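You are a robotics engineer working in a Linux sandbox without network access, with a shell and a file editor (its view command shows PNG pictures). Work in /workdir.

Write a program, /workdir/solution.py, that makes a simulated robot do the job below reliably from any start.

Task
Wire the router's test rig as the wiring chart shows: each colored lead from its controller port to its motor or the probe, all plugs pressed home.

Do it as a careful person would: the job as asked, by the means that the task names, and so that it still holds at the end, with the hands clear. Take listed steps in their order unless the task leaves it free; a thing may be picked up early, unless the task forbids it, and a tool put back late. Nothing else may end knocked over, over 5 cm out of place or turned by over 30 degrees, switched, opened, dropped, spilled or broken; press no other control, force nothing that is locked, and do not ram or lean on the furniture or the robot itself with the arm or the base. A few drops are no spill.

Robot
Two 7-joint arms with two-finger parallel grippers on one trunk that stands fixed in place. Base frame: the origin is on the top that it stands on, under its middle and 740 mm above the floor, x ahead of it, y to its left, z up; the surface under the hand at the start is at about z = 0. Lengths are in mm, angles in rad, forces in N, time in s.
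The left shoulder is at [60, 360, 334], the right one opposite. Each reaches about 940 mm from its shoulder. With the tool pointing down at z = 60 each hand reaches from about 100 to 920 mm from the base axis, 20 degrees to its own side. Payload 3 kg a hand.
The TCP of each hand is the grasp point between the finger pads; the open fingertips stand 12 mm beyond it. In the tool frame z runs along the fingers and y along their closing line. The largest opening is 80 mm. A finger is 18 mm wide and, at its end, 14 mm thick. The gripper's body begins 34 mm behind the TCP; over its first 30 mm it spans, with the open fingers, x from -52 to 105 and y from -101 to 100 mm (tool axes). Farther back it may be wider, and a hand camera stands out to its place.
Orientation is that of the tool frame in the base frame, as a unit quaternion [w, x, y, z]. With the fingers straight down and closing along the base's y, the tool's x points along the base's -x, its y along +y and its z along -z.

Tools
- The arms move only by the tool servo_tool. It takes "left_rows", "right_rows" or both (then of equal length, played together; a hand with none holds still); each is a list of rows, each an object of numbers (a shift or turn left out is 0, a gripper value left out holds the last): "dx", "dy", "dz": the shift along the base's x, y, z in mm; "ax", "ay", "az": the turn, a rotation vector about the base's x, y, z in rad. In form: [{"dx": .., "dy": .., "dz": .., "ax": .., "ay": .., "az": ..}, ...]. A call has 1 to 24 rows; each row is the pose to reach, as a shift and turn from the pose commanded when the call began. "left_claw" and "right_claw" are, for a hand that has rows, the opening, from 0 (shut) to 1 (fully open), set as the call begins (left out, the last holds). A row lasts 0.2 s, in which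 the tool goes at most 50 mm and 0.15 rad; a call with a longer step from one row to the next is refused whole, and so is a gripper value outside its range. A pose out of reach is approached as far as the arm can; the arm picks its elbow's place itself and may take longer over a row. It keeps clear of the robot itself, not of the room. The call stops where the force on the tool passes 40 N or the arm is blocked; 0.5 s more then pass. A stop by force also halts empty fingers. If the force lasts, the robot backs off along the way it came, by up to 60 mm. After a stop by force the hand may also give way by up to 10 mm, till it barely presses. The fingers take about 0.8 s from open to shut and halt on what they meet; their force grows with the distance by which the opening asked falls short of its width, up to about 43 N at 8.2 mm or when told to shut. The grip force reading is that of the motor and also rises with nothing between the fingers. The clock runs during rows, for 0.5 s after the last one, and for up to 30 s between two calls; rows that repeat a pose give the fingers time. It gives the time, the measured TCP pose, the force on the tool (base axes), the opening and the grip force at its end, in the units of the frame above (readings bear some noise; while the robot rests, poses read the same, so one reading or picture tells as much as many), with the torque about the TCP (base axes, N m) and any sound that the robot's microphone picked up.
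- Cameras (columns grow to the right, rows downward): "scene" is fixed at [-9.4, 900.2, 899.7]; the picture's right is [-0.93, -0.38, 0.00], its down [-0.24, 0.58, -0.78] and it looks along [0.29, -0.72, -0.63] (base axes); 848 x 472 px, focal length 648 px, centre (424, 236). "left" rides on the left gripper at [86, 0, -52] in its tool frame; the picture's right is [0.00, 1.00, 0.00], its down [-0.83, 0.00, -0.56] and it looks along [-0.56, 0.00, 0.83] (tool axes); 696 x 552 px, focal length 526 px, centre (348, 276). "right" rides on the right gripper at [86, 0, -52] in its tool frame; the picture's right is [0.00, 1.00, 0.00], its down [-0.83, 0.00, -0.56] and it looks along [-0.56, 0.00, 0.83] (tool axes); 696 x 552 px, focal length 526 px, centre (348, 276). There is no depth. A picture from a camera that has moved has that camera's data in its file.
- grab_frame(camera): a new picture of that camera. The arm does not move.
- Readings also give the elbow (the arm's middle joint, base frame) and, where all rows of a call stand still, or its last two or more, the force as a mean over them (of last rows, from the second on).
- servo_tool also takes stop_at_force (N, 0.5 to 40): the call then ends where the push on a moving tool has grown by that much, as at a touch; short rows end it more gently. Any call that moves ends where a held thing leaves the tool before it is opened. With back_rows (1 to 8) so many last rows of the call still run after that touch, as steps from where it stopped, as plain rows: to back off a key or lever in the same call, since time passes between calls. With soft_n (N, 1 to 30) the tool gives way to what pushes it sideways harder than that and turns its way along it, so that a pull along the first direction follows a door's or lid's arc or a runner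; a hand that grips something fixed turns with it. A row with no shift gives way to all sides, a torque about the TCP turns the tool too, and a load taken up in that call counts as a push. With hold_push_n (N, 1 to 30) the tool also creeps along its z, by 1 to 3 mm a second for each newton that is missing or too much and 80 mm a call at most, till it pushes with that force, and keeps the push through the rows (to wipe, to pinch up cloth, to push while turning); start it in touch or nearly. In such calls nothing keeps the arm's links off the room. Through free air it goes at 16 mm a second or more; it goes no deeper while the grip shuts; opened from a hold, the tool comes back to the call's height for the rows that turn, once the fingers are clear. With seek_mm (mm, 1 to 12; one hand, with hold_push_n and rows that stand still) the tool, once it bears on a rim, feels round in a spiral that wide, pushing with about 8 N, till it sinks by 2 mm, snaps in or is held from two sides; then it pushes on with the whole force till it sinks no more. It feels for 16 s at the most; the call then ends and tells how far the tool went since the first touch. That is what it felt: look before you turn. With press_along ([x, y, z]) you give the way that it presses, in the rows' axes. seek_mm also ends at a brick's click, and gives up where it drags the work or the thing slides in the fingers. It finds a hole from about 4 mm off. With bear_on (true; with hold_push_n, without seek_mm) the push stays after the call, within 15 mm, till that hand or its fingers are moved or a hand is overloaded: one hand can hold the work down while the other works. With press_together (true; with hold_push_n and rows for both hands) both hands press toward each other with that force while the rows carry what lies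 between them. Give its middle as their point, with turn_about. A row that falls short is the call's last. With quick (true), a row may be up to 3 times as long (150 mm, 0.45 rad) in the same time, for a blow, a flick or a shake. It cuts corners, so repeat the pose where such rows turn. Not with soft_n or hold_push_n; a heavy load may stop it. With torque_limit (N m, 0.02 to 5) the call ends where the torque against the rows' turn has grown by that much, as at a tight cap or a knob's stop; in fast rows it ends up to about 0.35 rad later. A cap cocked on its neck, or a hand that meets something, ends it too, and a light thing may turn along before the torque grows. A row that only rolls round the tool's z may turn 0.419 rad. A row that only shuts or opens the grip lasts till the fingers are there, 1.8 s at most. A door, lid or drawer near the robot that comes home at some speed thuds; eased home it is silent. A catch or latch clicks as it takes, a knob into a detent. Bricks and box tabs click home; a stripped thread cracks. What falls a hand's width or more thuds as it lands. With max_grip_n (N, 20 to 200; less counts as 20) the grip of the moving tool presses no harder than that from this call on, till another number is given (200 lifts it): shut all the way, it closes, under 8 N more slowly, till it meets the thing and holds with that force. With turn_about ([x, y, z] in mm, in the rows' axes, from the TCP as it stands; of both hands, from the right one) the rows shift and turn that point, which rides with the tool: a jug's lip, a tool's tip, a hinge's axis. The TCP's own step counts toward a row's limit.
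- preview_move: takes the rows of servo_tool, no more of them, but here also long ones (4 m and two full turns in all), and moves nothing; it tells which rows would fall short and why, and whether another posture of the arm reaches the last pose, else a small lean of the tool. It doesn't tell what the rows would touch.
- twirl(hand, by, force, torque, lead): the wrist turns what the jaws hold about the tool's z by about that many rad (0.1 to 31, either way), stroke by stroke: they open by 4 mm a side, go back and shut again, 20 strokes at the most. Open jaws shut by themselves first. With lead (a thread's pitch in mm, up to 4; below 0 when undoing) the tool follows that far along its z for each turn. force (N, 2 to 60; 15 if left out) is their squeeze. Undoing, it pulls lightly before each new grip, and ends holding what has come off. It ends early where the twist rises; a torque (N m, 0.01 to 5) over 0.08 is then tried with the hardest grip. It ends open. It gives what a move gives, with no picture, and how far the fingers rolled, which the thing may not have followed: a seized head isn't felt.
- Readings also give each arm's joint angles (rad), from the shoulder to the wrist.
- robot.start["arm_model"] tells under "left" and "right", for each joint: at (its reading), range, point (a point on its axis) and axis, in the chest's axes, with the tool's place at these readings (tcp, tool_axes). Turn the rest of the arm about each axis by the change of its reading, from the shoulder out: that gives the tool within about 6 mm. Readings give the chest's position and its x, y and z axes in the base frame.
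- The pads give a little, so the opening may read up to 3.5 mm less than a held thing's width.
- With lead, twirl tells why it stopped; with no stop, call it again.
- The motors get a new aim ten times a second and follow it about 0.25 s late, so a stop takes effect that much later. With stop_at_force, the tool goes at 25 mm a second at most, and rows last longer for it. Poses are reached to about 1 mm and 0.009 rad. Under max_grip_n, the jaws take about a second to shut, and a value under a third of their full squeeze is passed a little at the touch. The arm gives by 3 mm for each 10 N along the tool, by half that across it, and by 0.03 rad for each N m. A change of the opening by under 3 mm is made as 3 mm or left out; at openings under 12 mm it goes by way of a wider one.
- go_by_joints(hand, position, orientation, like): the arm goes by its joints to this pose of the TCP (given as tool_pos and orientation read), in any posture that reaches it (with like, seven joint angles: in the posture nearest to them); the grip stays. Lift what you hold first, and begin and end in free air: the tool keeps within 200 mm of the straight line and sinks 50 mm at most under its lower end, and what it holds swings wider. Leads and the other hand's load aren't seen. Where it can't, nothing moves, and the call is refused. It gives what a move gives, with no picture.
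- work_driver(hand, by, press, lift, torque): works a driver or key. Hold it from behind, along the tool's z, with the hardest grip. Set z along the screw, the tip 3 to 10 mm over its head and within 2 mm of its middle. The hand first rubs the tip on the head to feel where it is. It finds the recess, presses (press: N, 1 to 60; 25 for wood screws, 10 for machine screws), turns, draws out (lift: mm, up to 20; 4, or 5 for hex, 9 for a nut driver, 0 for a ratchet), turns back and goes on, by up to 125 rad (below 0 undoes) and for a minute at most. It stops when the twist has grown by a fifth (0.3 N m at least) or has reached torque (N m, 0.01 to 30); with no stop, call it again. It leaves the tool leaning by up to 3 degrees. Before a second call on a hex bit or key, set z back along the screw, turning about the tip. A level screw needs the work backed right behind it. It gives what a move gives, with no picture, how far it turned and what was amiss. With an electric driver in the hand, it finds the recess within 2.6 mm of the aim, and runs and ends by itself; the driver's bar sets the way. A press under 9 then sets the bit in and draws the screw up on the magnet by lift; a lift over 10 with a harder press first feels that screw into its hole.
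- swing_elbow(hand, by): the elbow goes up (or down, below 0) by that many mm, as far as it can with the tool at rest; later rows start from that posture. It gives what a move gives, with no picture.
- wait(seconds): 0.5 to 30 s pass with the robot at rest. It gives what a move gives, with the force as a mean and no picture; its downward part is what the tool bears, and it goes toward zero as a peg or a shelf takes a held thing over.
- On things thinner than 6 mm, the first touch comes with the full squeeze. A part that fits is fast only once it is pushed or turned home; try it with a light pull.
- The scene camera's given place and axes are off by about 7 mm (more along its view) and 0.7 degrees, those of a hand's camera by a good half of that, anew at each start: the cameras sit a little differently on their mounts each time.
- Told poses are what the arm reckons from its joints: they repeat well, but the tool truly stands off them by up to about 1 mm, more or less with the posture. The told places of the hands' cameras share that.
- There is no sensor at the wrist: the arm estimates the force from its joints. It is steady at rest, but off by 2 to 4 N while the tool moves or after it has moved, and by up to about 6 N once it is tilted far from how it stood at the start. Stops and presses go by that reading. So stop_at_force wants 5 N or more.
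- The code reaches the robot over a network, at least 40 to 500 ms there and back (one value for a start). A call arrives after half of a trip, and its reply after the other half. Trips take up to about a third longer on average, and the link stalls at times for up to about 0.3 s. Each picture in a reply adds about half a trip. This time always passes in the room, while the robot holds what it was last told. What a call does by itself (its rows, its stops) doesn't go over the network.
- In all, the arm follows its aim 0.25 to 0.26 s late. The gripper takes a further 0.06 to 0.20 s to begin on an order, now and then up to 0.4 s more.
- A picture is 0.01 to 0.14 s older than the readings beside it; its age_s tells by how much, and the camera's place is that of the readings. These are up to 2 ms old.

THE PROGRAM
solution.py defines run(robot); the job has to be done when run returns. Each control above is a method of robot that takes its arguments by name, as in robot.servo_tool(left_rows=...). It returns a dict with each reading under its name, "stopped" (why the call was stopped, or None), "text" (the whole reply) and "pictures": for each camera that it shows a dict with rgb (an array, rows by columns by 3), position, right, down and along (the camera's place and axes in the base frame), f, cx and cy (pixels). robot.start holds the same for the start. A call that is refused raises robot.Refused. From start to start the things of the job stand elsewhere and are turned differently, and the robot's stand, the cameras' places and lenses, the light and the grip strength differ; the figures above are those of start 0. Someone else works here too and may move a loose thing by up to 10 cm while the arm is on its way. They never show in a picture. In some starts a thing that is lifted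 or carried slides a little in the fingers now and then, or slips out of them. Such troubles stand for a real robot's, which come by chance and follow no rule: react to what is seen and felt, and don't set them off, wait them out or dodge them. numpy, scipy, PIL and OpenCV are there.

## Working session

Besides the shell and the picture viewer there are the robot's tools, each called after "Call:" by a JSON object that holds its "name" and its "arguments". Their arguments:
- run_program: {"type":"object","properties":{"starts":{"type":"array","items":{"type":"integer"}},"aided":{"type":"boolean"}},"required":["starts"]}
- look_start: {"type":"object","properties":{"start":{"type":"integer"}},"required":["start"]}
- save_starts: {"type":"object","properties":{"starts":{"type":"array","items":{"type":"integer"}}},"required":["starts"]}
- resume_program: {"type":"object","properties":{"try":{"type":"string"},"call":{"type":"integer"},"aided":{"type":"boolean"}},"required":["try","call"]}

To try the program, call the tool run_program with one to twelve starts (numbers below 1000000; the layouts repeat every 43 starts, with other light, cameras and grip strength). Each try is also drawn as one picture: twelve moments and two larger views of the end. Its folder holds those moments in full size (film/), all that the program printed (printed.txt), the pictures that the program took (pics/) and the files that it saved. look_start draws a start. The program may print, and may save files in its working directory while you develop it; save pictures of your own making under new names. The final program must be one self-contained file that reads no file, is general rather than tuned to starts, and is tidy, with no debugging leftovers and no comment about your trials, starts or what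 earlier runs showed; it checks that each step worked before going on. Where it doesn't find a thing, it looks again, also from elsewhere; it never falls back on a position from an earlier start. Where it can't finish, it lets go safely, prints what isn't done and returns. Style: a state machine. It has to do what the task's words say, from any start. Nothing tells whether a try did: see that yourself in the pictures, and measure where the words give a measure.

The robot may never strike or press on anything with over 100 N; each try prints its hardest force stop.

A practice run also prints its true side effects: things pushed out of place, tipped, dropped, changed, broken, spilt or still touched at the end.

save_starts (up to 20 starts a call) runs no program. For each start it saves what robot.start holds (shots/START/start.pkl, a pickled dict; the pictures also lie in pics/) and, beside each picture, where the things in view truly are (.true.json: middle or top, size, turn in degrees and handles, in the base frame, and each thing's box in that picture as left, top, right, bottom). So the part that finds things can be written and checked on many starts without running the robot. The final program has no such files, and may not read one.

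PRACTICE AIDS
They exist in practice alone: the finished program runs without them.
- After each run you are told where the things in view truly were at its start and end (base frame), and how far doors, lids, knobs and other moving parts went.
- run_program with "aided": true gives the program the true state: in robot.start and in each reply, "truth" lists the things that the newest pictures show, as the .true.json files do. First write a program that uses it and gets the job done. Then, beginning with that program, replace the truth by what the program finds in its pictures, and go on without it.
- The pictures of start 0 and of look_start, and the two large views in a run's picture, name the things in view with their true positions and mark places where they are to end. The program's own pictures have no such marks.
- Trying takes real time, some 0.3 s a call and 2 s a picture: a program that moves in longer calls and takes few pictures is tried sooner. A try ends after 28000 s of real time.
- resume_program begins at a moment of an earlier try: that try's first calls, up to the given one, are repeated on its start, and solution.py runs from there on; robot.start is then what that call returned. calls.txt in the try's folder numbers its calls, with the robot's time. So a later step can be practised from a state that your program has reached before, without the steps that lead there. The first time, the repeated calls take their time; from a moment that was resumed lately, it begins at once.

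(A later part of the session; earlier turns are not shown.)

Call:
{"name": "run_program", "arguments": {"starts": [150,161,162,163,164,165,166,167,168,169,171,172]}}

```text
start 150: the program ran to its end; ended at 703 s after 453 calls; force stops 0; side effects: none; picture: runs/055_start150/film.png
truly, at the start (base frame, mm): green lead middle [210.0, -90.0, 3.0]; green plug middle [211.0, 218.0, 8.0], turned 0.0 degrees; green plug middle [208.0, -398.0, 8.0], turned 180.0 degrees; yellow lead middle [422.0, 77.0, 4.0]; yellow plug middle [391.0, 381.0, 7.0], turned 4.0 degrees; yellow plug middle [435.0, -227.0, 7.0], turned 175.0 degrees; red lead middle [317.0, -93.0, 3.0]; red plug middle [347.0, 214.0, 8.0], turned -5.0 degrees; red plug middle [288.0, -399.0, 8.0], turned 175.0 degrees; blue lead middle [419.0, 61.0, 3.0]; blue plug middle [436.0, 360.0, 8.0], turned 14.0 degrees; blue plug middle [384.0, -236.0, 8.0], turned -172.0 degrees; wiring chart middle [715.0, 16.0, 133.0], turned -91.0 degrees
truly, at the end (base frame, mm): green lead middle [321.0, 128.0, 23.0]; green plug middle [458.0, 305.0, 47.0], turned -90.0 degrees; green plug middle [458.0, -4.0, 46.0], turned -90.0 degrees; yellow lead middle [364.0, -103.0, 28.0]; yellow plug middle [458.0, -108.0, 46.0], turned -90.0 degrees; yellow plug middle [458.0, -240.0, 46.0], turned 90.0 degrees; red lead middle [340.0, -149.0, 19.0]; red plug middle [458.0, 48.0, 46.0], turned -89.0 degrees; red plug middle [458.0, -365.0, 46.0], turned -90.0 degrees; blue lead middle [309.0, 66.0, 16.0]; blue plug middle [458.0, 180.0, 46.0], turned -91.0 degrees; blue plug middle [458.0, -56.0, 46.0], turned -90.0 degrees

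start 161: the program ran to its end; ended at 549 s after 331 calls; force stops 0; side effects: none; picture: runs/055_start161/film.png
truly, at the start (base frame, mm): green lead middle [288.0, -173.0, 3.0]; green plug middle [231.0, 130.0, 8.0], turned 11.0 degrees; yellow lead middle [337.0, -64.0, 3.0]; yellow plug middle [328.0, 244.0, 7.0], turned 2.0 degrees; red lead middle [450.0, -47.0, 3.0]; red plug middle [460.0, 261.0, 8.0], turned -2.0 degrees; red plug middle [441.0, -354.0, 8.0], turned 178.0 degrees; blue lead middle [405.0, -4.0, 3.0]; blue plug middle [417.0, 304.0, 8.0], turned -2.0 degrees; blue plug middle [395.0, -312.0, 8.0], turned 178.0 degrees; wiring chart middle [720.0, 19.0, 133.0], turned -92.0 degrees
truly, at the end (base frame, mm): green lead middle [313.0, 149.0, 22.0]; green plug middle [458.0, 305.0, 47.0], turned -90.0 degrees; green plug middle [458.0, -4.0, 46.0], turned -90.0 degrees; yellow lead middle [305.0, -152.0, 20.0]; yellow plug middle [458.0, -108.0, 46.0], turned -90.0 degrees; yellow plug middle [458.0, -240.0, 46.0], turned -90.0 degrees; red lead middle [338.0, -157.0, 18.0]; red plug middle [458.0, 48.0, 45.0], turned -90.0 degrees; red plug middle [458.0, -365.0, 46.0], turned -90.0 degrees; blue lead middle [310.0, 71.0, 19.0]; blue plug middle [458.0, 180.0, 46.0], turned -90.0 degrees; blue plug middle [458.0, -56.0, 46.0], turned -90.0 degrees

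start 162: the program ran to its end; ended at 656 s after 358 calls; force stops 0; side effects: none; picture: runs/055_start162/film.png
truly, at the start (base frame, mm): green lead middle [259.0, -160.0, 3.0]; green plug middle [243.0, 148.0, 8.0], turned 3.0 degrees; yellow lead middle [363.0, 53.0, 4.0]; yellow plug middle [333.0, 360.0, 7.0], turned 8.0 degrees; yellow plug middle [423.0, -244.0, 8.0], turned -154.0 degrees; red lead middle [374.0, -129.0, 5.0]; red plug middle [452.0, 161.0, 8.0], turned -29.0 degrees; blue lead middle [410.0, -2.0, 3.0]; blue plug middle [376.0, 299.0, 8.0], turned -1.0 degrees; blue plug middle [457.0, -305.0, 8.0], turned -173.0 degrees; wiring chart middle [709.0, -83.0, 133.0], turned -90.0 degrees
truly, at the end (base frame, mm): green lead middle [313.0, 151.0, 21.0]; green plug middle [458.0, 305.0, 47.0], turned -90.0 degrees; green plug middle [458.0, -4.0, 47.0], turned -90.0 degrees; yellow lead middle [305.0, -152.0, 20.0]; yellow plug middle [458.0, -108.0, 46.0], turned -90.0 degrees; yellow plug middle [458.0, -240.0, 46.0], turned -90.0 degrees; red lead middle [338.0, -157.0, 19.0]; red plug middle [458.0, 48.0, 46.0], turned -89.0 degrees; red plug middle [458.0, -365.0, 46.0], turned -90.0 degrees; blue lead middle [385.0, 56.0, 19.0]; blue plug middle [458.0, 180.0, 47.0], turned -90.0 degrees; blue plug middle [458.0, -56.0, 47.0], turned -89.0 degrees

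start 163: the program ran to its end; ended at 551 s after 363 calls; force stops 0; side effects: none; picture: runs/055_start163/film.png
truly, at the start (base frame, mm): green lead middle [208.0, 56.0, 3.0]; green plug middle [169.0, 362.0, 8.0], turned 7.0 degrees; green plug middle [247.0, -249.0, 8.0], turned -173.0 degrees; yellow lead middle [323.0, 132.0, 3.0]; yellow plug middle [374.0, 435.0, 7.0], turned -9.0 degrees; yellow plug middle [274.0, -172.0, 7.0], turned 171.0 degrees; red lead middle [397.0, -125.0, 3.0]; red plug middle [455.0, 177.0, 8.0], turned -10.0 degrees; red plug middle [340.0, -426.0, 8.0], turned 176.0 degrees; blue lead middle [390.0, -50.0, 4.0]; blue plug middle [413.0, 257.0, 8.0], turned -5.0 degrees; blue plug middle [397.0, -355.0, 8.0], turned -169.0 degrees; wiring chart middle [720.0, 53.0, 133.0], turned -93.0 degrees
truly, at the end (base frame, mm): green lead middle [313.0, 147.0, 22.0]; green plug middle [458.0, 305.0, 47.0], turned -90.0 degrees; green plug middle [458.0, -5.0, 46.0], turned -89.0 degrees; yellow lead middle [303.0, -158.0, 20.0]; yellow plug middle [458.0, -108.0, 46.0], turned -90.0 degrees; yellow plug middle [458.0, -240.0, 46.0], turned -90.0 degrees; red lead middle [339.0, -156.0, 19.0]; red plug middle [458.0, 48.0, 46.0], turned -89.0 degrees; red plug middle [458.0, -365.0, 47.0], turned -90.0 degrees; blue lead middle [309.0, 64.0, 19.0]; blue plug middle [458.0, 180.0, 46.0], turned -90.0 degrees; blue plug middle [458.0, -56.0, 46.0], turned -90.0 degrees

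start 164: the program ran to its end; ended at 812 s after 434 calls; force stops 0; side effects: none; picture: runs/055_start164/film.png
truly, at the start (base frame, mm): green lead middle [284.0, 22.0, 4.0]; green plug middle [330.0, 326.0, 8.0], turned -8.0 degrees; green plug middle [233.0, -282.0, 8.0], turned 173.0 degrees; yellow lead middle [278.0, -47.0, 3.0]; yellow plug middle [265.0, 259.0, 7.0], turned 3.0 degrees; yellow plug middle [293.0, -354.0, 7.0], turned -177.0 degrees; red lead middle [399.0, -223.0, 3.0]; red plug middle [440.0, 82.0, 8.0], turned -5.0 degrees; red plug middle [348.0, -526.0, 8.0], turned 171.0 degrees; blue lead middle [457.0, 45.0, 3.0]; blue plug middle [468.0, 353.0, 8.0], turned -2.0 degrees; blue plug middle [447.0, -263.0, 8.0], turned 178.0 degrees; wiring chart middle [724.0, -68.0, 133.0], turned -88.0 degrees; insulating tape middle [690.0, -660.0, 10.0], turned -90.0 degrees
truly, at the end (base frame, mm): green lead middle [313.0, 110.0, 19.0]; green plug middle [458.0, 255.0, 46.0], turned -90.0 degrees; green plug middle [458.0, -54.0, 46.0], turned -91.0 degrees; yellow lead middle [305.0, -200.0, 21.0]; yellow plug middle [458.0, -158.0, 46.0], turned -90.0 degrees; yellow plug middle [458.0, -290.0, 46.0], turned -90.0 degrees; red lead middle [338.0, -207.0, 18.0]; red plug middle [457.0, -3.0, 46.0], turned -88.0 degrees; red plug middle [458.0, -415.0, 46.0], turned -90.0 degrees; blue lead middle [380.0, -52.0, 18.0]; blue plug middle [458.0, 130.0, 46.0], turned -89.0 degrees; blue plug middle [458.0, -106.0, 47.0], turned -90.0 degrees

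start 165: the program ran to its end; ended at 676 s after 453 calls; force stops 0; side effects: none; picture: runs/055_start165/film.png
truly, at the start (base frame, mm): green lead middle [284.0, -87.0, 3.0]; green plug middle [268.0, 221.0, 8.0], turned 3.0 degrees; green plug middle [300.0, -394.0, 8.0], turned -177.0 degrees; yellow lead middle [342.0, 91.0, 4.0]; yellow plug middle [414.0, 389.0, 7.0], turned -16.0 degrees; yellow plug middle [289.0, -213.0, 8.0], turned 169.0 degrees; red lead middle [384.0, 51.0, 4.0]; red plug middle [340.0, 352.0, 8.0], turned 0.0 degrees; red plug middle [438.0, -250.0, 8.0], turned -168.0 degrees; blue lead middle [412.0, -13.0, 3.0]; blue plug middle [419.0, 294.0, 8.0], turned 1.0 degrees; blue plug middle [386.0, -318.0, 8.0], turned 176.0 degrees; wiring chart middle [719.0, -46.0, 133.0], turned -88.0 degrees
truly, at the end (base frame, mm): green lead middle [314.0, 149.0, 20.0]; green plug middle [458.0, 305.0, 46.0], turned -90.0 degrees; green plug middle [458.0, -4.0, 46.0], turned -90.0 degrees; yellow lead middle [336.0, -101.0, 24.0]; yellow plug middle [458.0, -108.0, 46.0], turned -91.0 degrees; yellow plug middle [458.0, -240.0, 46.0], turned -90.0 degrees; red lead middle [342.0, -151.0, 18.0]; red plug middle [458.0, 48.0, 46.0], turned -90.0 degrees; red plug middle [458.0, -365.0, 46.0], turned -90.0 degrees; blue lead middle [320.0, 43.0, 18.0]; blue plug middle [458.0, 180.0, 46.0], turned -90.0 degrees; blue plug middle [458.0, -56.0, 46.0], turned -90.0 degrees

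start 166: the program ran to its end; ended at 814 s after 521 calls; force stops 0; side effects: none; picture: runs/055_start166/film.png
truly, at the start (base frame, mm): green lead middle [275.0, -184.0, 3.0]; green plug middle [249.0, 123.0, 8.0], turned 5.0 degrees; green plug middle [301.0, -491.0, 8.0], turned -175.0 degrees; yellow lead middle [398.0, -109.0, 3.0]; yellow plug middle [427.0, 197.0, 7.0], turned -6.0 degrees; yellow plug middle [367.0, -414.0, 7.0], turned 174.0 degrees; red lead middle [453.0, 58.0, 3.0]; red plug middle [453.0, 366.0, 8.0], turned 0.0 degrees; red plug middle [455.0, -250.0, 8.0], turned -180.0 degrees; blue lead middle [385.0, 91.0, 3.0]; blue plug middle [391.0, 399.0, 8.0], turned -1.0 degrees; blue plug middle [369.0, -217.0, 8.0], turned 172.0 degrees; wiring chart middle [724.0, -12.0, 133.0], turned -91.0 degrees; calculator middle [680.0, 530.0, 10.0], turned -102.0 degrees
truly, at the end (base frame, mm): green lead middle [314.0, 149.0, 20.0]; green plug middle [458.0, 305.0, 47.0], turned -90.0 degrees; green plug middle [458.0, -4.0, 46.0], turned -90.0 degrees; yellow lead middle [395.0, -127.0, 32.0]; yellow plug middle [458.0, -108.0, 46.0], turned -91.0 degrees; yellow plug middle [458.0, -240.0, 46.0], turned 90.0 degrees; red lead middle [338.0, -157.0, 19.0]; red plug middle [458.0, 47.0, 46.0], turned -88.0 degrees; red plug middle [458.0, -365.0, 46.0], turned -90.0 degrees; blue lead middle [307.0, 58.0, 24.0]; blue plug middle [458.0, 180.0, 46.0], turned -90.0 degrees; blue plug middle [458.0, -56.0, 46.0], turned -89.0 degrees

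start 167: the program ran to its end; ended at 998 s after 630 calls; force stops 0; side effects: none; picture: runs/055_start167/film.png
truly, at the start (base frame, mm): green lead middle [237.0, -72.0, 3.0]; green plug middle [242.0, 236.0, 8.0], turned -1.0 degrees; green plug middle [232.0, -380.0, 8.0], turned 179.0 degrees; yellow lead middle [300.0, -18.0, 3.0]; yellow plug middle [281.0, 289.0, 7.0], turned 4.0 degrees; yellow plug middle [320.0, -325.0, 7.0], turned -176.0 degrees; red lead middle [446.0, -207.0, 3.0]; red plug middle [455.0, 101.0, 8.0], turned -2.0 degrees; red plug middle [438.0, -515.0, 8.0], turned 178.0 degrees; blue lead middle [366.0, -35.0, 3.0]; blue plug middle [336.0, 272.0, 8.0], turned 6.0 degrees; blue plug middle [397.0, -341.0, 8.0], turned -174.0 degrees; wiring chart middle [729.0, -78.0, 133.0], turned -89.0 degrees; calculator middle [680.0, 480.0, 10.0], turned -102.0 degrees; insulating tape middle [690.0, -660.0, 10.0], turned -90.0 degrees
truly, at the end (base frame, mm): green lead middle [314.0, 106.0, 20.0]; green plug middle [458.0, 255.0, 46.0], turned -91.0 degrees; green plug middle [458.0, -54.0, 46.0], turned -91.0 degrees; yellow lead middle [310.0, -214.0, 20.0]; yellow plug middle [457.0, -158.0, 47.0], turned -88.0 degrees; yellow plug middle [457.0, -290.0, 46.0], turned -89.0 degrees; red lead middle [340.0, -205.0, 18.0]; red plug middle [458.0, -2.0, 46.0], turned -89.0 degrees; red plug middle [458.0, -415.0, 46.0], turned -91.0 degrees; blue lead middle [308.0, 24.0, 19.0]; blue plug middle [458.0, 130.0, 46.0], turned -91.0 degrees; blue plug middle [458.0, -106.0, 46.0], turned -90.0 degrees

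start 168: the program ran to its end; ended at 727 s after 398 calls; force stops 0; side effects: none; picture: runs/055_start168/film.png
truly, at the start (base frame, mm): green lead middle [200.0, -60.0, 3.0]; green plug middle [164.0, 245.0, 8.0], turned 7.0 degrees; green plug middle [237.0, -366.0, 8.0], turned -173.0 degrees; yellow lead middle [289.0, -7.0, 3.0]; yellow plug middle [255.0, 300.0, 7.0], turned 6.0 degrees; yellow plug middle [323.0, -312.0, 7.0], turned -174.0 degrees; red lead middle [358.0, -95.0, 3.0]; red plug middle [326.0, 211.0, 8.0], turned 6.0 degrees; red plug middle [391.0, -401.0, 8.0], turned -174.0 degrees; blue lead middle [372.0, 66.0, 3.0]; blue plug middle [334.0, 371.0, 8.0], turned 7.0 degrees; blue plug middle [412.0, -240.0, 8.0], turned -173.0 degrees; wiring chart middle [735.0, -40.0, 133.0], turned -90.0 degrees
truly, at the end (base frame, mm): green lead middle [313.0, 148.0, 22.0]; green plug middle [458.0, 305.0, 46.0], turned -90.0 degrees; green plug middle [458.0, -4.0, 46.0], turned -90.0 degrees; yellow lead middle [306.0, -148.0, 20.0]; yellow plug middle [458.0, -108.0, 46.0], turned -90.0 degrees; yellow plug middle [458.0, -240.0, 46.0], turned -90.0 degrees; red lead middle [338.0, -156.0, 20.0]; red plug middle [458.0, 47.0, 46.0], turned -89.0 degrees; red plug middle [458.0, -365.0, 46.0], turned -91.0 degrees; blue lead middle [309.0, 66.0, 18.0]; blue plug middle [458.0, 180.0, 46.0], turned -90.0 degrees; blue plug middle [458.0, -56.0, 47.0], turned -89.0 degrees

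start 169: the program ran to its end; ended at 639 s after 348 calls; force stops 0; side effects: none; picture: runs/055_start169/film.png
truly, at the start (base frame, mm): green lead middle [260.0, 53.0, 4.0]; green plug middle [255.0, 360.0, 8.0], turned 0.0 degrees; yellow lead middle [245.0, -18.0, 3.0]; yellow plug middle [304.0, 284.0, 7.0], turned -5.0 degrees; red lead middle [347.0, -161.0, 3.0]; red plug middle [361.0, 147.0, 8.0], turned -4.0 degrees; blue lead middle [361.0, 2.0, 3.0]; blue plug middle [345.0, 309.0, 8.0], turned 3.0 degrees; wiring chart middle [719.0, -74.0, 133.0], turned -91.0 degrees; insulating tape middle [690.0, -610.0, 10.0], turned -90.0 degrees
truly, at the end (base frame, mm): green lead middle [314.0, 145.0, 21.0]; green plug middle [458.0, 305.0, 46.0], turned -90.0 degrees; green plug middle [458.0, -4.0, 46.0], turned -90.0 degrees; yellow lead middle [332.0, -103.0, 25.0]; yellow plug middle [458.0, -108.0, 46.0], turned -91.0 degrees; yellow plug middle [458.0, -240.0, 46.0], turned -90.0 degrees; red lead middle [338.0, -158.0, 20.0]; red plug middle [458.0, 48.0, 46.0], turned -89.0 degrees; red plug middle [458.0, -365.0, 46.0], turned -91.0 degrees; blue lead middle [313.0, 51.0, 18.0]; blue plug middle [458.0, 180.0, 46.0], turned -90.0 degrees; blue plug middle [458.0, -56.0, 46.0], turned -89.0 degrees

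start 171: the program ran to its end; ended at 617 s after 381 calls; force stops 0; side effects: none; picture: runs/055_start171/film.png
truly, at the start (base frame, mm): green lead middle [251.0, 83.0, 3.0]; green plug middle [286.0, 389.0, 8.0], turned -6.0 degrees; green plug middle [216.0, -223.0, 8.0], turned 174.0 degrees; yellow lead middle [400.0, -83.0, 3.0]; yellow plug middle [442.0, 220.0, 7.0], turned -3.0 degrees; yellow plug middle [368.0, -389.0, 7.0], turned 170.0 degrees; red lead middle [446.0, -171.0, 3.0]; red plug middle [460.0, 137.0, 8.0], turned -2.0 degrees; red plug middle [438.0, -477.0, 8.0], turned -174.0 degrees; blue lead middle [411.0, -71.0, 5.0]; blue plug middle [385.0, 230.0, 8.0], turned -8.0 degrees; blue plug middle [452.0, -374.0, 8.0], turned -178.0 degrees; wiring chart middle [714.0, 13.0, 133.0], turned -91.0 degrees
truly, at the end (base frame, mm): green lead middle [313.0, 154.0, 22.0]; green plug middle [458.0, 305.0, 47.0], turned -90.0 degrees; green plug middle [458.0, -4.0, 46.0], turned -90.0 degrees; yellow lead middle [392.0, -158.0, 22.0]; yellow plug middle [458.0, -108.0, 46.0], turned -91.0 degrees; yellow plug middle [458.0, -240.0, 46.0], turned -90.0 degrees; red lead middle [378.0, -161.0, 16.0]; red plug middle [458.0, 48.0, 46.0], turned -90.0 degrees; red plug middle [458.0, -365.0, 46.0], turned -90.0 degrees; blue lead middle [309.0, 61.0, 21.0]; blue plug middle [458.0, 180.0, 46.0], turned -90.0 degrees; blue plug middle [458.0, -56.0, 46.0], turned -89.0 degrees

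start 172: the program ran to its end; ended at 842 s after 490 calls; force stops 0; side effects: none; picture: runs/055_start172/film.png
truly, at the start (base frame, mm): green lead middle [246.0, -100.0, 3.0]; green plug middle [225.0, 205.0, 8.0], turned 5.0 degrees; green plug middle [282.0, -405.0, 8.0], turned -174.0 degrees; yellow lead middle [260.0, -52.0, 4.0]; yellow plug middle [249.0, 248.0, 7.0], turned 14.0 degrees; red lead middle [407.0, -161.0, 4.0]; red plug middle [332.0, 123.0, 8.0], turned -3.0 degrees; red plug middle [441.0, -448.0, 8.0], turned 163.0 degrees; blue lead middle [415.0, -55.0, 3.0]; blue plug middle [454.0, 250.0, 8.0], turned -6.0 degrees; blue plug middle [387.0, -359.0, 8.0], turned -176.0 degrees; wiring chart middle [718.0, -137.0, 133.0], turned -88.0 degrees; calculator middle [680.0, 530.0, 10.0], turned -102.0 degrees
truly, at the end (base frame, mm): green lead middle [315.0, 142.0, 21.0]; green plug middle [458.0, 305.0, 46.0], turned -90.0 degrees; green plug middle [458.0, -4.0, 46.0], turned -90.0 degrees; yellow lead middle [333.0, -102.0, 23.0]; yellow plug middle [458.0, -108.0, 46.0], turned -90.0 degrees; yellow plug middle [458.0, -240.0, 46.0], turned -90.0 degrees; red lead middle [338.0, -158.0, 18.0]; red plug middle [458.0, 48.0, 46.0], turned -89.0 degrees; red plug middle [458.0, -365.0, 46.0], turned -90.0 degrees; blue lead middle [311.0, 70.0, 17.0]; blue plug middle [458.0, 180.0, 46.0], turned -90.0 degrees; blue plug middle [458.0, -56.0, 46.0], turned -89.0 degrees
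```

```bash
cd /workdir && cp solution.py dev/pure_055.py && rm -rf dev/src_055 && cp -r dev/src dev/src_055 && for d in runs/055_start*; do echo "$d: $(wc -c < $d/printed.txt) $(head -c 300 $d/printed.txt)"; done; md5sum solution.py
```

```text
runs/055_start150: 0 
runs/055_start161: 0 
runs/055_start162: 0 
runs/055_start163: 0 
runs/055_start164: 0 
runs/055_start165: 0 
runs/055_start166: 0 
runs/055_start167: 0 
runs/055_start168: 0 
runs/055_start169: 0 
runs/055_start171: 0 
runs/055_start172: 0 
d1af28235533e083f4ae1fbaa8e01987  solution.py
```

View /workdir/runs/055_start166/film.png

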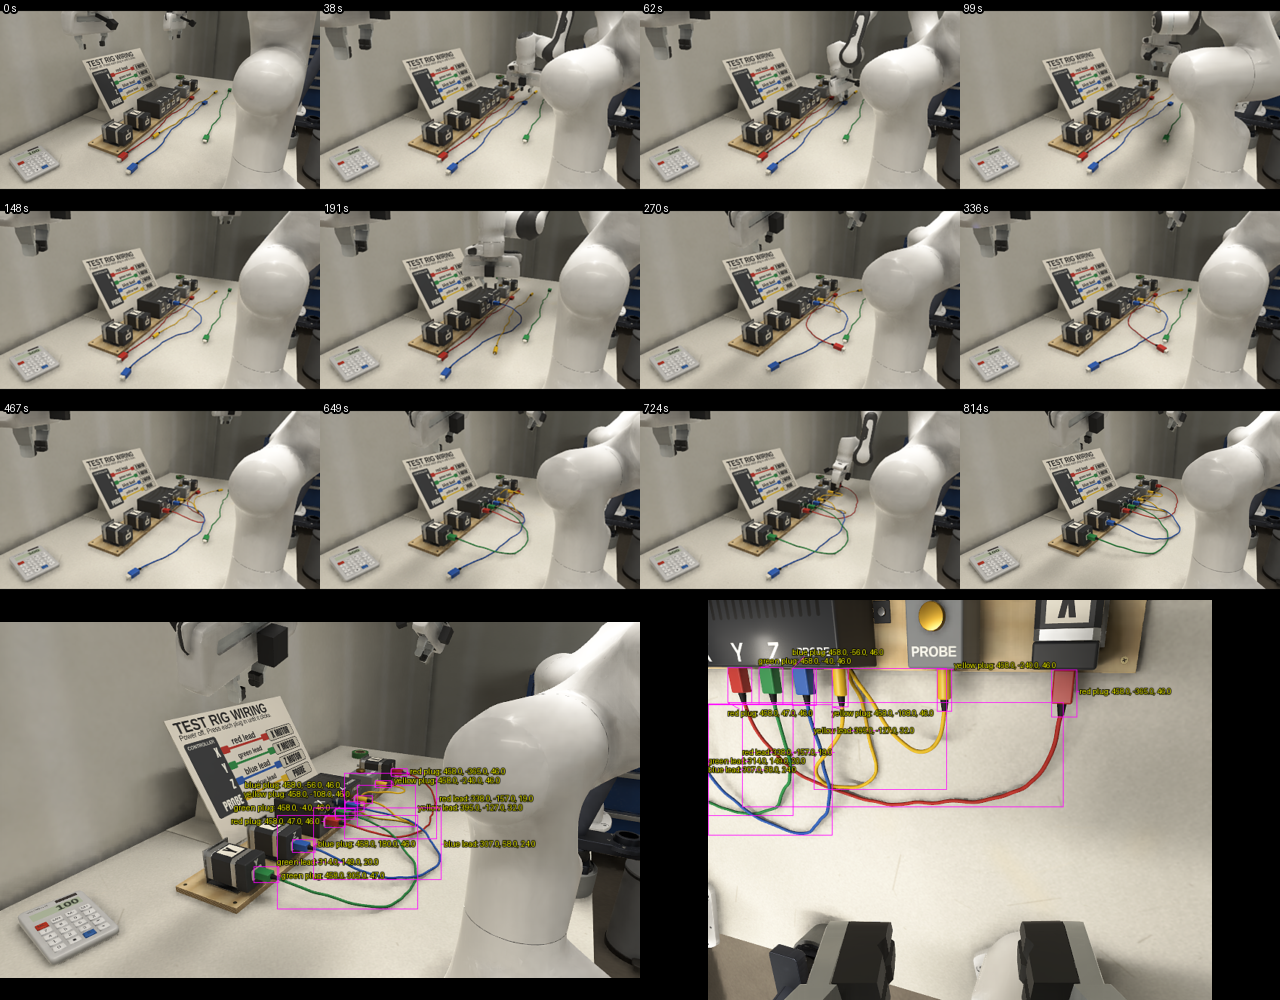

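```bash
cd /workdir && grep -nE "open\(|pickle|truth|imwrite|\.save|import |print\(|TODO|debug|start [0-9]|trial|run [0-9]" solution.py; python3 -m pyflakes solution.py 2>&1 | head; sed -n 1,470p solution.py
```

```text
9:import copy
10:import heapq
11:import itertools
12:from collections import Counter
13:from dataclasses import dataclass, replace
14:from enum import Enum, auto
15:from functools import cache, cached_property, partial
17:import cv2
18:import numpy as np
19:from scipy.ndimage import map_coordinates
20:from scipy.sparse.csgraph import dijkstra, minimum_spanning_tree
21:from scipy.spatial import KDTree
22:from scipy.spatial.transform import Rotation
1512:            print(f"A call was refused in the state {state.name}: {refusal}")
1852:            print(f"Not done: no lead is plugged in, as {reason}.")
1857:                print(f"Not done: the {socket.color} lead is not plugged into {socket.name}.")
1859:                print(f"Not done: the {socket.color} plug may not be home in {socket.name}.")
python3.13: No module named pyflakes
"""Wire the router's test rig: each lead from its controller port to its motor or the probe.

Both hand cameras are first calibrated on the sockets' white rims, which also locates the sockets, and the wiring
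chart is read. Then one plug after the other is found, gripped by its sides, measured in the hand and pressed home,
in the order that tangles the leads least. A plug that lies where the hand has no room for that grip is first moved
to a free place, and one that is home but buries a loose one is taken out till that one is done.
Lengths are in mm, angles in rad, forces in N; poses are in the base frame.
"""
import copy
import heapq
import itertools
from collections import Counter
from dataclasses import dataclass, replace
from enum import Enum, auto
from functools import cache, cached_property, partial

import cv2
import numpy as np
from scipy.ndimage import map_coordinates
from scipy.sparse.csgraph import dijkstra, minimum_spanning_tree
from scipy.spatial import KDTree
from scipy.spatial.transform import Rotation

# The sockets' labels, in the order of the wiring chart's rows.
LABELS = ("X", "Y", "Z", "PROBE")
# Hue, its tolerance (degrees) and the least saturation of each lead.
TINTS = {"red": (2, 18, 0.33), "green": (138, 35, 0.25), "blue": (222, 22, 0.3), "yellow": (50, 14, 0.47)}
ROUND_PLUGS = "yellow"
HANDS = {"left": 1, "right": -1}
UP = np.array([0.0, 0.0, 1.0])

# The rig. Depths count from the plane of the sockets.
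SOCKET_HEIGHT = 46.0
RIM = np.array([28.9, 21.2])
BOARD_LEDGE, BOARD_HEIGHT, BOARD_DEPTH = 5.0, 14.0, 125.0
CONTROLLER_TOP, DEVICE_TOP = 88.0, 79.0
CHART_DEPTH = 240.0

# The plugs, measured from the middle of the colored body.
BODY = np.array([32.0, 19.7, 15.0])
NOSE_TIP = 26.0
SEATED_DEPTH = 17.0
HOME_DEPTH = NOSE_TIP - SEATED_DEPTH - 1.5
SEATED_BOXES = np.array([([-37, -12, -9], [0, 12, 9]), ([-60, -4, -8], [0, 4, 4])])
CABLE, LEAD_SPAN = 5.0, 600.0

# How far a fit may shift a plug along its own axes and turn it about them.
FAR_SLACK = np.array([8.0, 8.0, 1.0, 0.05, 0.05, 0.4])
NEAR_SLACK = np.array([8.0, 8.0, 4.0, 0.2, 0.1, 0.4])
HELD_SLACK = np.array([5.0, 1.0, 4.0, 0.03, 0.12, 0.03])

# The hands.
PAD_SQUASH = 1.0
CAMERA = np.array([86.0, 0.0, -52.0])
WRIST = 207.0
PINCH_HEIGHT, CARRY_HEIGHT = 13.5, 80.0
CORRIDOR = 380.0


def unit(v):
    return np.asarray(v, float) / np.linalg.norm(v, axis=-1, keepdims=True)


def turn(axis, angle):
    return cv2.Rodrigues(unit(axis) * angle)[0]


def rotvec(matrix):
    return Rotation.from_matrix(matrix).as_rotvec()


def wrap(angle):
    return (angle + np.pi) % (2 * np.pi) - np.pi


def level(heading):
    return np.stack([np.cos(heading), np.sin(heading), 0 * heading], -1)


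def tool_axes(heading, lean):
    """Fingers down, the camera on the side of `heading`, the fingertips leaning that way by `lean`."""
    return turn(UP, heading) @ turn([0, 1, 0], -lean) @ np.diag([1.0, -1.0, -1.0])


def leant(axes, more):
    return axes @ turn([0, 1, 0], more)


def raised(pose, height):
    return np.array([*pose[0][:2], max(pose[0][2], height)]), pose[1]


def best_first(options, weigh):
    """Yield (cost, result) pairs, the cheapest first, weighing no more of the options than that takes.

    `options` are (cost so far, option) pairs. `weigh(option)` gives (further cost, result), or None to rule it out.
    """
    heap = sorted((cost, number, False, option) for number, (cost, option) in enumerate(options))
    while heap:
        cost, number, is_weighed, item = heapq.heappop(heap)
        if is_weighed:
            yield cost, item
        elif outcome := weigh(item):
            heapq.heappush(heap, (cost + outcome[0], number, True, outcome[1]))


def robust_fit(errors, slack, tolerances, weight=1.0):
    """The change, of about `slack` at most, that brings the bulk of `errors(change)` near zero."""
    change = np.zeros(len(slack))
    for tolerance in tolerances:
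        error = errors(change)
        slopes = np.column_stack([errors(change + step) - error for step in np.diag(slack) / 500]) * 500
        weighted = slopes.T * weight / (tolerance ** 2 + error ** 2)
        change -= slack * np.linalg.solve(weighted @ slopes + np.eye(len(slack)), weighted @ error + change / slack)
    return change


# ---------------------------------------------------------------- cameras

class View:
    """A picture with its camera's pose."""

    def __init__(self, picture):
        self.rgb = np.asarray(picture["rgb"])
        self.focal = picture["f"]
        self.centre = np.array([picture["cx"], picture["cy"]])
        self.position = np.array(picture["position"])
        self.axes = np.column_stack([picture["right"], picture["down"], picture["along"]])

    def corrected(self, mount):
        """The view with the camera's error taken out: a shift in mm and a turn in mrad, in its own axes."""
        view = copy.copy(self)
        view.position = self.position + self.axes @ mount[:3]
        view.axes = self.axes @ Rotation.from_rotvec(mount[3:] / 1000).as_matrix()
        return view

    def project(self, points):
        local = (np.asarray(points) - self.position) @ self.axes
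        return self.centre + self.focal * local[..., :2] / np.maximum(local[..., 2:], 1.0)

    def scale(self, point):
        """Pixels for each mm at that point."""
        return self.focal / np.linalg.norm(point - self.position)

    def rays(self, pixels):
        flat = (np.asarray(pixels) - self.centre) / self.focal
        return np.concatenate([flat, np.ones(flat.shape[:-1] + (1,))], -1) @ self.axes.T

    def on_plane(self, pixels, point, normal):
        rays = self.rays(pixels)
        return self.position + rays * (((point - self.position) @ normal) / (rays @ normal))[..., None]

    def at_height(self, pixels, z):
        return self.on_plane(pixels, z * UP, UP)

    def holds(self, pixels, margin=0):
        return np.all((pixels > margin) & (pixels < np.array(self.rgb.shape[1::-1]) - margin), -1)

    def shows(self, points, margin=0):
        return self.holds(self.project(points), margin)

    @cached_property
    def grey(self):
        return self.rgb.astype(np.float32).mean(2)

    @cached_property
    def hsv(self):
        """Hue, saturation and value, with the color cast taken out by the pale surfaces."""
        rgb = cv2.GaussianBlur(self.rgb.astype(np.float32), (0, 0), 0.6)
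        some = rgb[::4, ::4].reshape(-1, 3)
        top = some.max(1)
        pale = some[(top > 0.5 * np.percentile(top, 80)) & (top < 250) & (some.min(1) > 0.68 * top)]
        cast = np.median(pale / pale.mean(1, keepdims=True), 0) if len(pale) > 100 else np.ones(3, np.float32)
        return cv2.cvtColor(np.minimum(rgb / cast / 255, 1), cv2.COLOR_RGB2HSV)

    @cached_property
    def brightness(self):
        return self.hsv[..., 2] / np.percentile(self.hsv[::4, ::4, 2], 70)

    @cached_property
    def chroma(self):
        return self.hsv[..., 1] * self.brightness

    def mask(self, middle, spread, least):
        """Where a tint shows, with the paler glints that lie within it."""
        hue, saturation = self.hsv[..., 0], self.hsv[..., 1]
        tinted = (np.abs((hue - middle + 180) % 360 - 180) < spread) & (self.chroma > 0.09)
        strong = cv2.medianBlur((tinted & (saturation > least)).astype(np.uint8), 3)
        within = cv2.morphologyEx(strong, cv2.MORPH_CLOSE, np.ones((7, 7), np.uint8))
        return strong | (within & tinted & (saturation > least / 2))

    @cached_property
    def masks(self):
        return {color: self.mask(*tint) for color, tint in TINTS.items()}

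    @cached_property
    def any_color(self):
        return np.bitwise_or.reduce(list(self.masks.values()))


def sample(image, pixels, order=1):
    return map_coordinates(image, [pixels[..., 1] - 0.5, pixels[..., 0] - 0.5], order=order, mode="nearest")


def falling_edges(image, pixels, normals, reach):
    """Offsets along `normals` at which `image` falls most steeply."""
    steps = np.arange(-reach - 2, reach + 2.01, 0.5)
    profile = sample(image, pixels[:, None] + steps[None, :, None] * normals[:, None])
    slope = -np.gradient(profile, axis=1)
    peak = slope[:, 4:-4].argmax(1) + 4
    top = slope[np.arange(len(peak)), peak]
    near = np.abs(steps[None] - steps[peak][:, None]) < 2.1
    weight = np.clip(slope - 0.35 * top[:, None], 0, None) * near + 1e-9 * near
    return (weight * steps).sum(1) / weight.sum(1)


# ---------------------------------------------------------------- the rig

@dataclass(eq=False)
class Socket:
    """A socket is `filled` while a plug sticks in it, and `loose` if that plug may not be home.

    `gap` is how far that plug sticks out. `reseats` and `unplugs` count how often it was pressed again or taken out.
    """
    label: str
    on_controller: bool
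    point: np.ndarray
    color: str = ""
    filled: bool = False
    loose: bool = False
    gap: float = 0.0
    reseats: int = 0
    unplugs: int = 0

    @property
    def name(self):
        if self.on_controller:
            return f"the controller's {self.label} port"
        return "the probe" if self.label == "PROBE" else f"the {self.label} motor"


@dataclass
class Rim:
    """A socket's white rim in one picture: its rough middle, pixels on its edges and the side of each."""
    hand: str
    view: View
    middle: np.ndarray
    pixels: np.ndarray
    sides: np.ndarray


def find_rims(hand, view):
    smooth = cv2.GaussianBlur(view.grey, (0, 0), 0.7)
    rims = []
    for threshold in range(45, 225, 12):
        contours, tree = cv2.findContours((smooth > threshold).astype(np.uint8), cv2.RETR_CCOMP,
                                          cv2.CHAIN_APPROX_NONE)
        for contour, links in zip(contours, tree[0] if contours else []):
            if links[3] >= 0 or links[2] < 0 or not 50 < len(contour) < 900:
                continue
            pixels = contour[:, 0] + 0.5
            rays = unit(view.rays(pixels))
            if rays[:, 0].min() < 0.2 or rays[:, 2].max() > -0.2:
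                continue
            outline = view.on_plane(pixels, view.at_height(pixels.mean(0), SOCKET_HEIGHT), level(0.0))
            size = np.ptp(outline[:, 1:], axis=0)
            middle = (outline.max(0) + outline.min(0)) / 2
            if (np.abs(size / RIM - 1).max() < 0.2 and view.shows(outline, 6).all()
                    and cv2.contourArea(outline[:, 1:].astype(np.float32)) > 0.88 * size.prod()
                    and all(np.linalg.norm(middle - rim.middle) > 15 for rim in rims)):
                rims.append(Rim(hand, view, middle, *rim_edges(view, middle, size)))
    return rims


def rim_edges(view, middle, size):
    run = np.linspace(-1, 1, 8)[:, None]
    sides = np.repeat([[1, 0], [-1, 0], [0, 1], [0, -1]], len(run), axis=0).astype(float)
    along = np.abs(sides[:, ::-1])
    points = middle + np.pad(sides * size / 2 + along * np.tile(run, (4, 1)) * (size / 2 - 4.5), ((0, 0), (1, 0)))
    pixels = view.project(points)
    normals = unit(view.project(points + np.pad(along, ((0, 0), (1, 0)))) - pixels)[:, ::-1] * [1, -1]
    outward = view.project(points + np.pad(sides, ((0, 0), (1, 0)))) - pixels
    normals *= np.sign((outward * normals).sum(1))[:, None]
    return pixels + falling_edges(view.grey, pixels, normals, 3)[:, None] * normals, sides


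def read_label(view, point, across):
    """How well each label fits the socket at `point`: a round hole is a probe's, the others bear a letter."""
    def patch(half_width, low, high, step):
        u, v = np.meshgrid(np.linspace(half_width, -half_width, 40), np.arange(high, low, -step))
        return sample(view.grey, view.project(point + u[..., None] * across + v[..., None] * UP))

    face = patch(12, -1.5, 1.5, 0.5).mean(0)
    if face[9:12].mean() + face[28:31].mean() > face[18:22].mean() + face[:2].mean():
        return {"PROBE": 1.0}
    strokes = {"X": [(0, 0, 1, 1), (1, 0, 0, 1)],
               "Y": [(0, 0, 0.5, 0.55), (1, 0, 0.5, 0.55), (0.5, 0.55, 0.5, 1)],
               "Z": [(0, 0, 1, 0), (1, 0, 0, 1), (0, 1, 1, 1)]}
    patches = [patch(0.9 * half, 18 - half, 30 + half, half / 20) for half in (7, 8, 9, 10)]
    scores = {}
    for letter, lines in strokes.items():
        drawn = np.zeros((40, 40), np.float32)
        for x0, y0, x1, y1 in (6 + 27 * np.array(lines)).round().astype(int).tolist():
            cv2.line(drawn, (x0, y0), (x1, y1), 1.0, 4)
        scores[letter] = max(0.0, *(cv2.matchTemplate(seen, drawn, cv2.TM_CCOEFF_NORMED).max() for seen in patches))
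    return scores


def chart_colors(view, rig):
    """The colors of the chart's lines from the top down, or None unless all four show as even rows."""
    lines = []
    for color, mask in view.masks.items():
        count, pieces = cv2.connectedComponents(cv2.dilate(mask, np.ones((5, 5), np.uint8)))
        for piece in range(1, count):
            pixels = np.argwhere(pieces == piece)[:, ::-1]
            points = rig.local(view.on_plane(pixels, rig.origin + CHART_DEPTH * rig.axes[:, 0], rig.axes[:, 0]))
            _, length, thickness = np.ptp(points, axis=0)
            if length > 80 and thickness < 0.35 * length and points[:, 2].min() > -30:
                lines.append((points[:, 2].mean(), color))
    if sorted(color for _, color in lines) != sorted(TINTS):
        return None
    heights, colors = zip(*sorted(lines, reverse=True))
    gaps = -np.diff(heights)
    return colors if gaps.min() > 0.6 * gaps.max() else None


def calibrate(rims, groups):
    """Fit both cameras' errors, the sockets' plane and each group's place in it to the rims' edges.

    Returns the cameras' errors, the plane's origin and heading, the sockets' points and each rim's misfit.
    """
    pixels, sides = np.array([r.pixels for r in rims]), np.array([r.sides for r in rims])
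    places, told = np.array([r.view.position for r in rims]), np.array([r.view.axes for r in rims])
    rays = np.array([r.view.rays(r.pixels) @ r.view.axes for r in rims])
    camera = np.array([list(HANDS).index(r.hand) for r in rims])
    middles = np.array([r.middle for r in rims])
    sight = middles - places
    scale = np.array([r.view.focal for r in rims]) / np.linalg.norm(sight, axis=1)
    scale = scale[:, None] * np.where(sides[..., 0] != 0, 1.0, np.hypot(*unit(sight)[:, :2].T)[:, None])
    rough = np.array([middles[groups == g, 1].mean() for g in range(groups.max() + 1)])

    def layout(x):
        origin, heading = np.array([np.median(middles[:, 0]) + x[12], 0, 0]), x[14] / 1000
        points = origin + (rough + x[16:])[:, None] * level(heading + np.pi / 2) + (SOCKET_HEIGHT + x[13]) * UP
        return x[:12].reshape(2, 6), origin, heading, points

    def errors(x):
        mounts, _, heading, points = layout(x)
        axes = turn(UP, heading)
        eyes = (places + np.einsum("nij,nj->ni", told, mounts[camera, :3]) - points[groups]) @ axes
        ways = rays @ (told @ Rotation.from_rotvec(mounts[:, 3:] / 1000).as_matrix()[camera]).transpose(0, 2, 1) @ axes
        hits = eyes[:, None, 1:] - ways[..., 1:] * eyes[:, None, :1] / ways[..., :1]
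        return (((hits * sides).sum(2) - np.abs(sides) @ RIM / 2) * scale - x[15]).ravel()

    slack = np.concatenate([np.tile([6, 6, 8, 9, 9, 9], 2), [20, 0.15, 30, 0.5], np.full(len(rough), 20)])
    fit = robust_fit(errors, slack, np.geomspace(10, 0.4, 12), 0.2)
    return *layout(fit), np.sqrt((errors(fit).reshape(pixels.shape[:2]) ** 2).mean(1))


def in_groups(rims):
    """The rims that lie in the common plane, sorted along it, and the number of the socket that each shows."""
    face = np.median([rim.middle[0] for rim in rims])
    rims = sorted((rim for rim in rims if abs(rim.middle[0] - face) < 45), key=lambda rim: rim.middle[1])
    return rims, np.concatenate([[0], np.cumsum(np.diff([rim.middle[1] for rim in rims]) > 20)])


class Rig:
    """The sockets with their labels, and the errors of the hand cameras.

    The plug in the `handled` socket is the one that a hand goes for, so it does not count as an obstacle.
    """
    handled = None

    def __init__(self, rims):
        rims, groups = in_groups(rims)
        misfit = calibrate(rims, groups)[-1]
        rims, groups = in_groups([rim for rim, e in zip(rims, misfit) if e <= max(1.0, np.median(misfit))])
        mounts, self.origin, self.heading, points, _ = calibrate(rims, groups)
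        self.mounts, self.axes = dict(zip(HANDS, mounts)), turn(UP, self.heading)
        self.sightings = {hand: len({id(rim.view) for rim in rims if rim.hand == hand}) for hand in HANDS}
        self.sockets = []
        for g, point in enumerate(points):
            votes = Counter()
            for rim in itertools.compress(rims, groups == g):
                scores = read_label(rim.view.corrected(self.mounts[rim.hand]), point, self.axes[:, 1])
                votes.update({label: score ** 4 for label, score in scores.items()})
            in_row = np.sum(np.linalg.norm(points - point, axis=1) < 70) > 1
            self.sockets.append(Socket(votes.most_common(1)[0][0], bool(in_row), point))

    @property
    def complete(self):
        found = sorted((s.label, s.on_controller) for s in self.sockets)
        wanted = sorted(itertools.product(LABELS, (False, True)))
        return found == wanted and min(self.sightings.values()) >= 4

    def local(self, points):
        """Depth behind the sockets' plane, place along the rig, height."""
        return (np.asarray(points) - self.origin) @ self.axes

    def seated(self, socket):
        """The plug as it sits when it is home."""
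        return Plug(socket.color, socket.point - SEATED_DEPTH * self.axes[:, 0], self.axes)

    @cached_property
    def controller(self):
        return np.mean([socket.point for socket in self.sockets if socket.on_controller], axis=0)

    def plugged(self, color):
        return [socket for socket in self.sockets if socket.color == color and socket.filled]

    def free(self, color):
        return [socket for socket in self.sockets if socket.color == color and not socket.filled]

    def tethers(self, color):
        """Where the cable of that color starts to bend, in front of the sockets that hold it."""
        return [socket.point - 80 * self.axes[:, 0] for socket in self.plugged(color)]

    @cached_property
    def housings(self):
        """Boxes in the rig's axes, as rows of (low corner, high corner)."""
        ports = [self.local(socket.point)[1] for socket in self.sockets if socket.on_controller]
        devices = [self.local(socket.point)[1] for socket in self.sockets if not socket.on_controller]
        return np.array([([0, min(ports) - 31, 0], [BOARD_DEPTH, max(ports) + 31, CONTROLLER_TOP]),
                         *(([0, y - 32, 0], [BOARD_DEPTH, y + 32, DEVICE_TOP]) for y in devices)])

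    @cached_property
    def surroundings(self):
        """Boxes round the board, the narrow gaps between the housings and whatever stands behind them."""
        low, high = self.housings[:, 0, 1].min(), self.housings[:, 1, 1].max()
        return np.array([([-BOARD_LEDGE, low - 15, 0], [BOARD_DEPTH, high + 15, BOARD_HEIGHT]),
                         ([0, low, 0], [BOARD_DEPTH, high, DEVICE_TOP]),
                         ([BOARD_DEPTH, -2000, 0], [2000, 2000, 300])])

    def blocks(self):
        """Boxes round the housings and the plugs that stick in them."""
        plugs = [SEATED_BOXES + self.local(s.point) for s in self.sockets if s.filled and s is not self.handled]
        return np.concatenate([self.housings, *plugs])

    def clearance(self, points):
        """How far the nearest of the points is from the rig, up to 30 mm."""
        local = self.local(points)
        local = local[local[:, 0] > SEATED_BOXES.min() - 30, None]
        low, high = np.concatenate([self.blocks(), self.surroundings]).transpose(1, 0, 2)
        return np.maximum(low - local, local - high).max(2).min(initial=30)

    def under_cables(self, points):
        """For each point, whether it lies where a cable comes down from its socket."""
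        offsets = self.local(points)[:, None] - self.local([s.point for s in self.sockets])
        return ((offsets[..., 0] > -135) & (np.abs(offsets[..., 1]) < 35) & [s.filled for s in self.sockets]).any(1)

    def hides(self, eye, points):
        """For each point, whether a block lies between it and the eye."""
        eye = self.local(eye)
        ways = self.local(points) - eye + 1e-9
        hidden = np.zeros(len(ways), bool)
        for low, high in self.blocks():
            first, last = (low - eye) / ways, (high - eye) / ways
            hidden |= np.minimum(first, last).max(1) < np.minimum(np.maximum(first, last).min(1), 1)
        return hidden


# ---------------------------------------------------------------- the leads

def rings(*sections):
    """Points round the x axis, for each (x, radius)."""
    circle = level(np.linspace(0, 2 * np.pi, 24, endpoint=False))[:, :2]
    return np.array([[x, *(radius * spoke)] for x, radius in sections for spoke in circle])


def box(low, high, radius=0.0):
```

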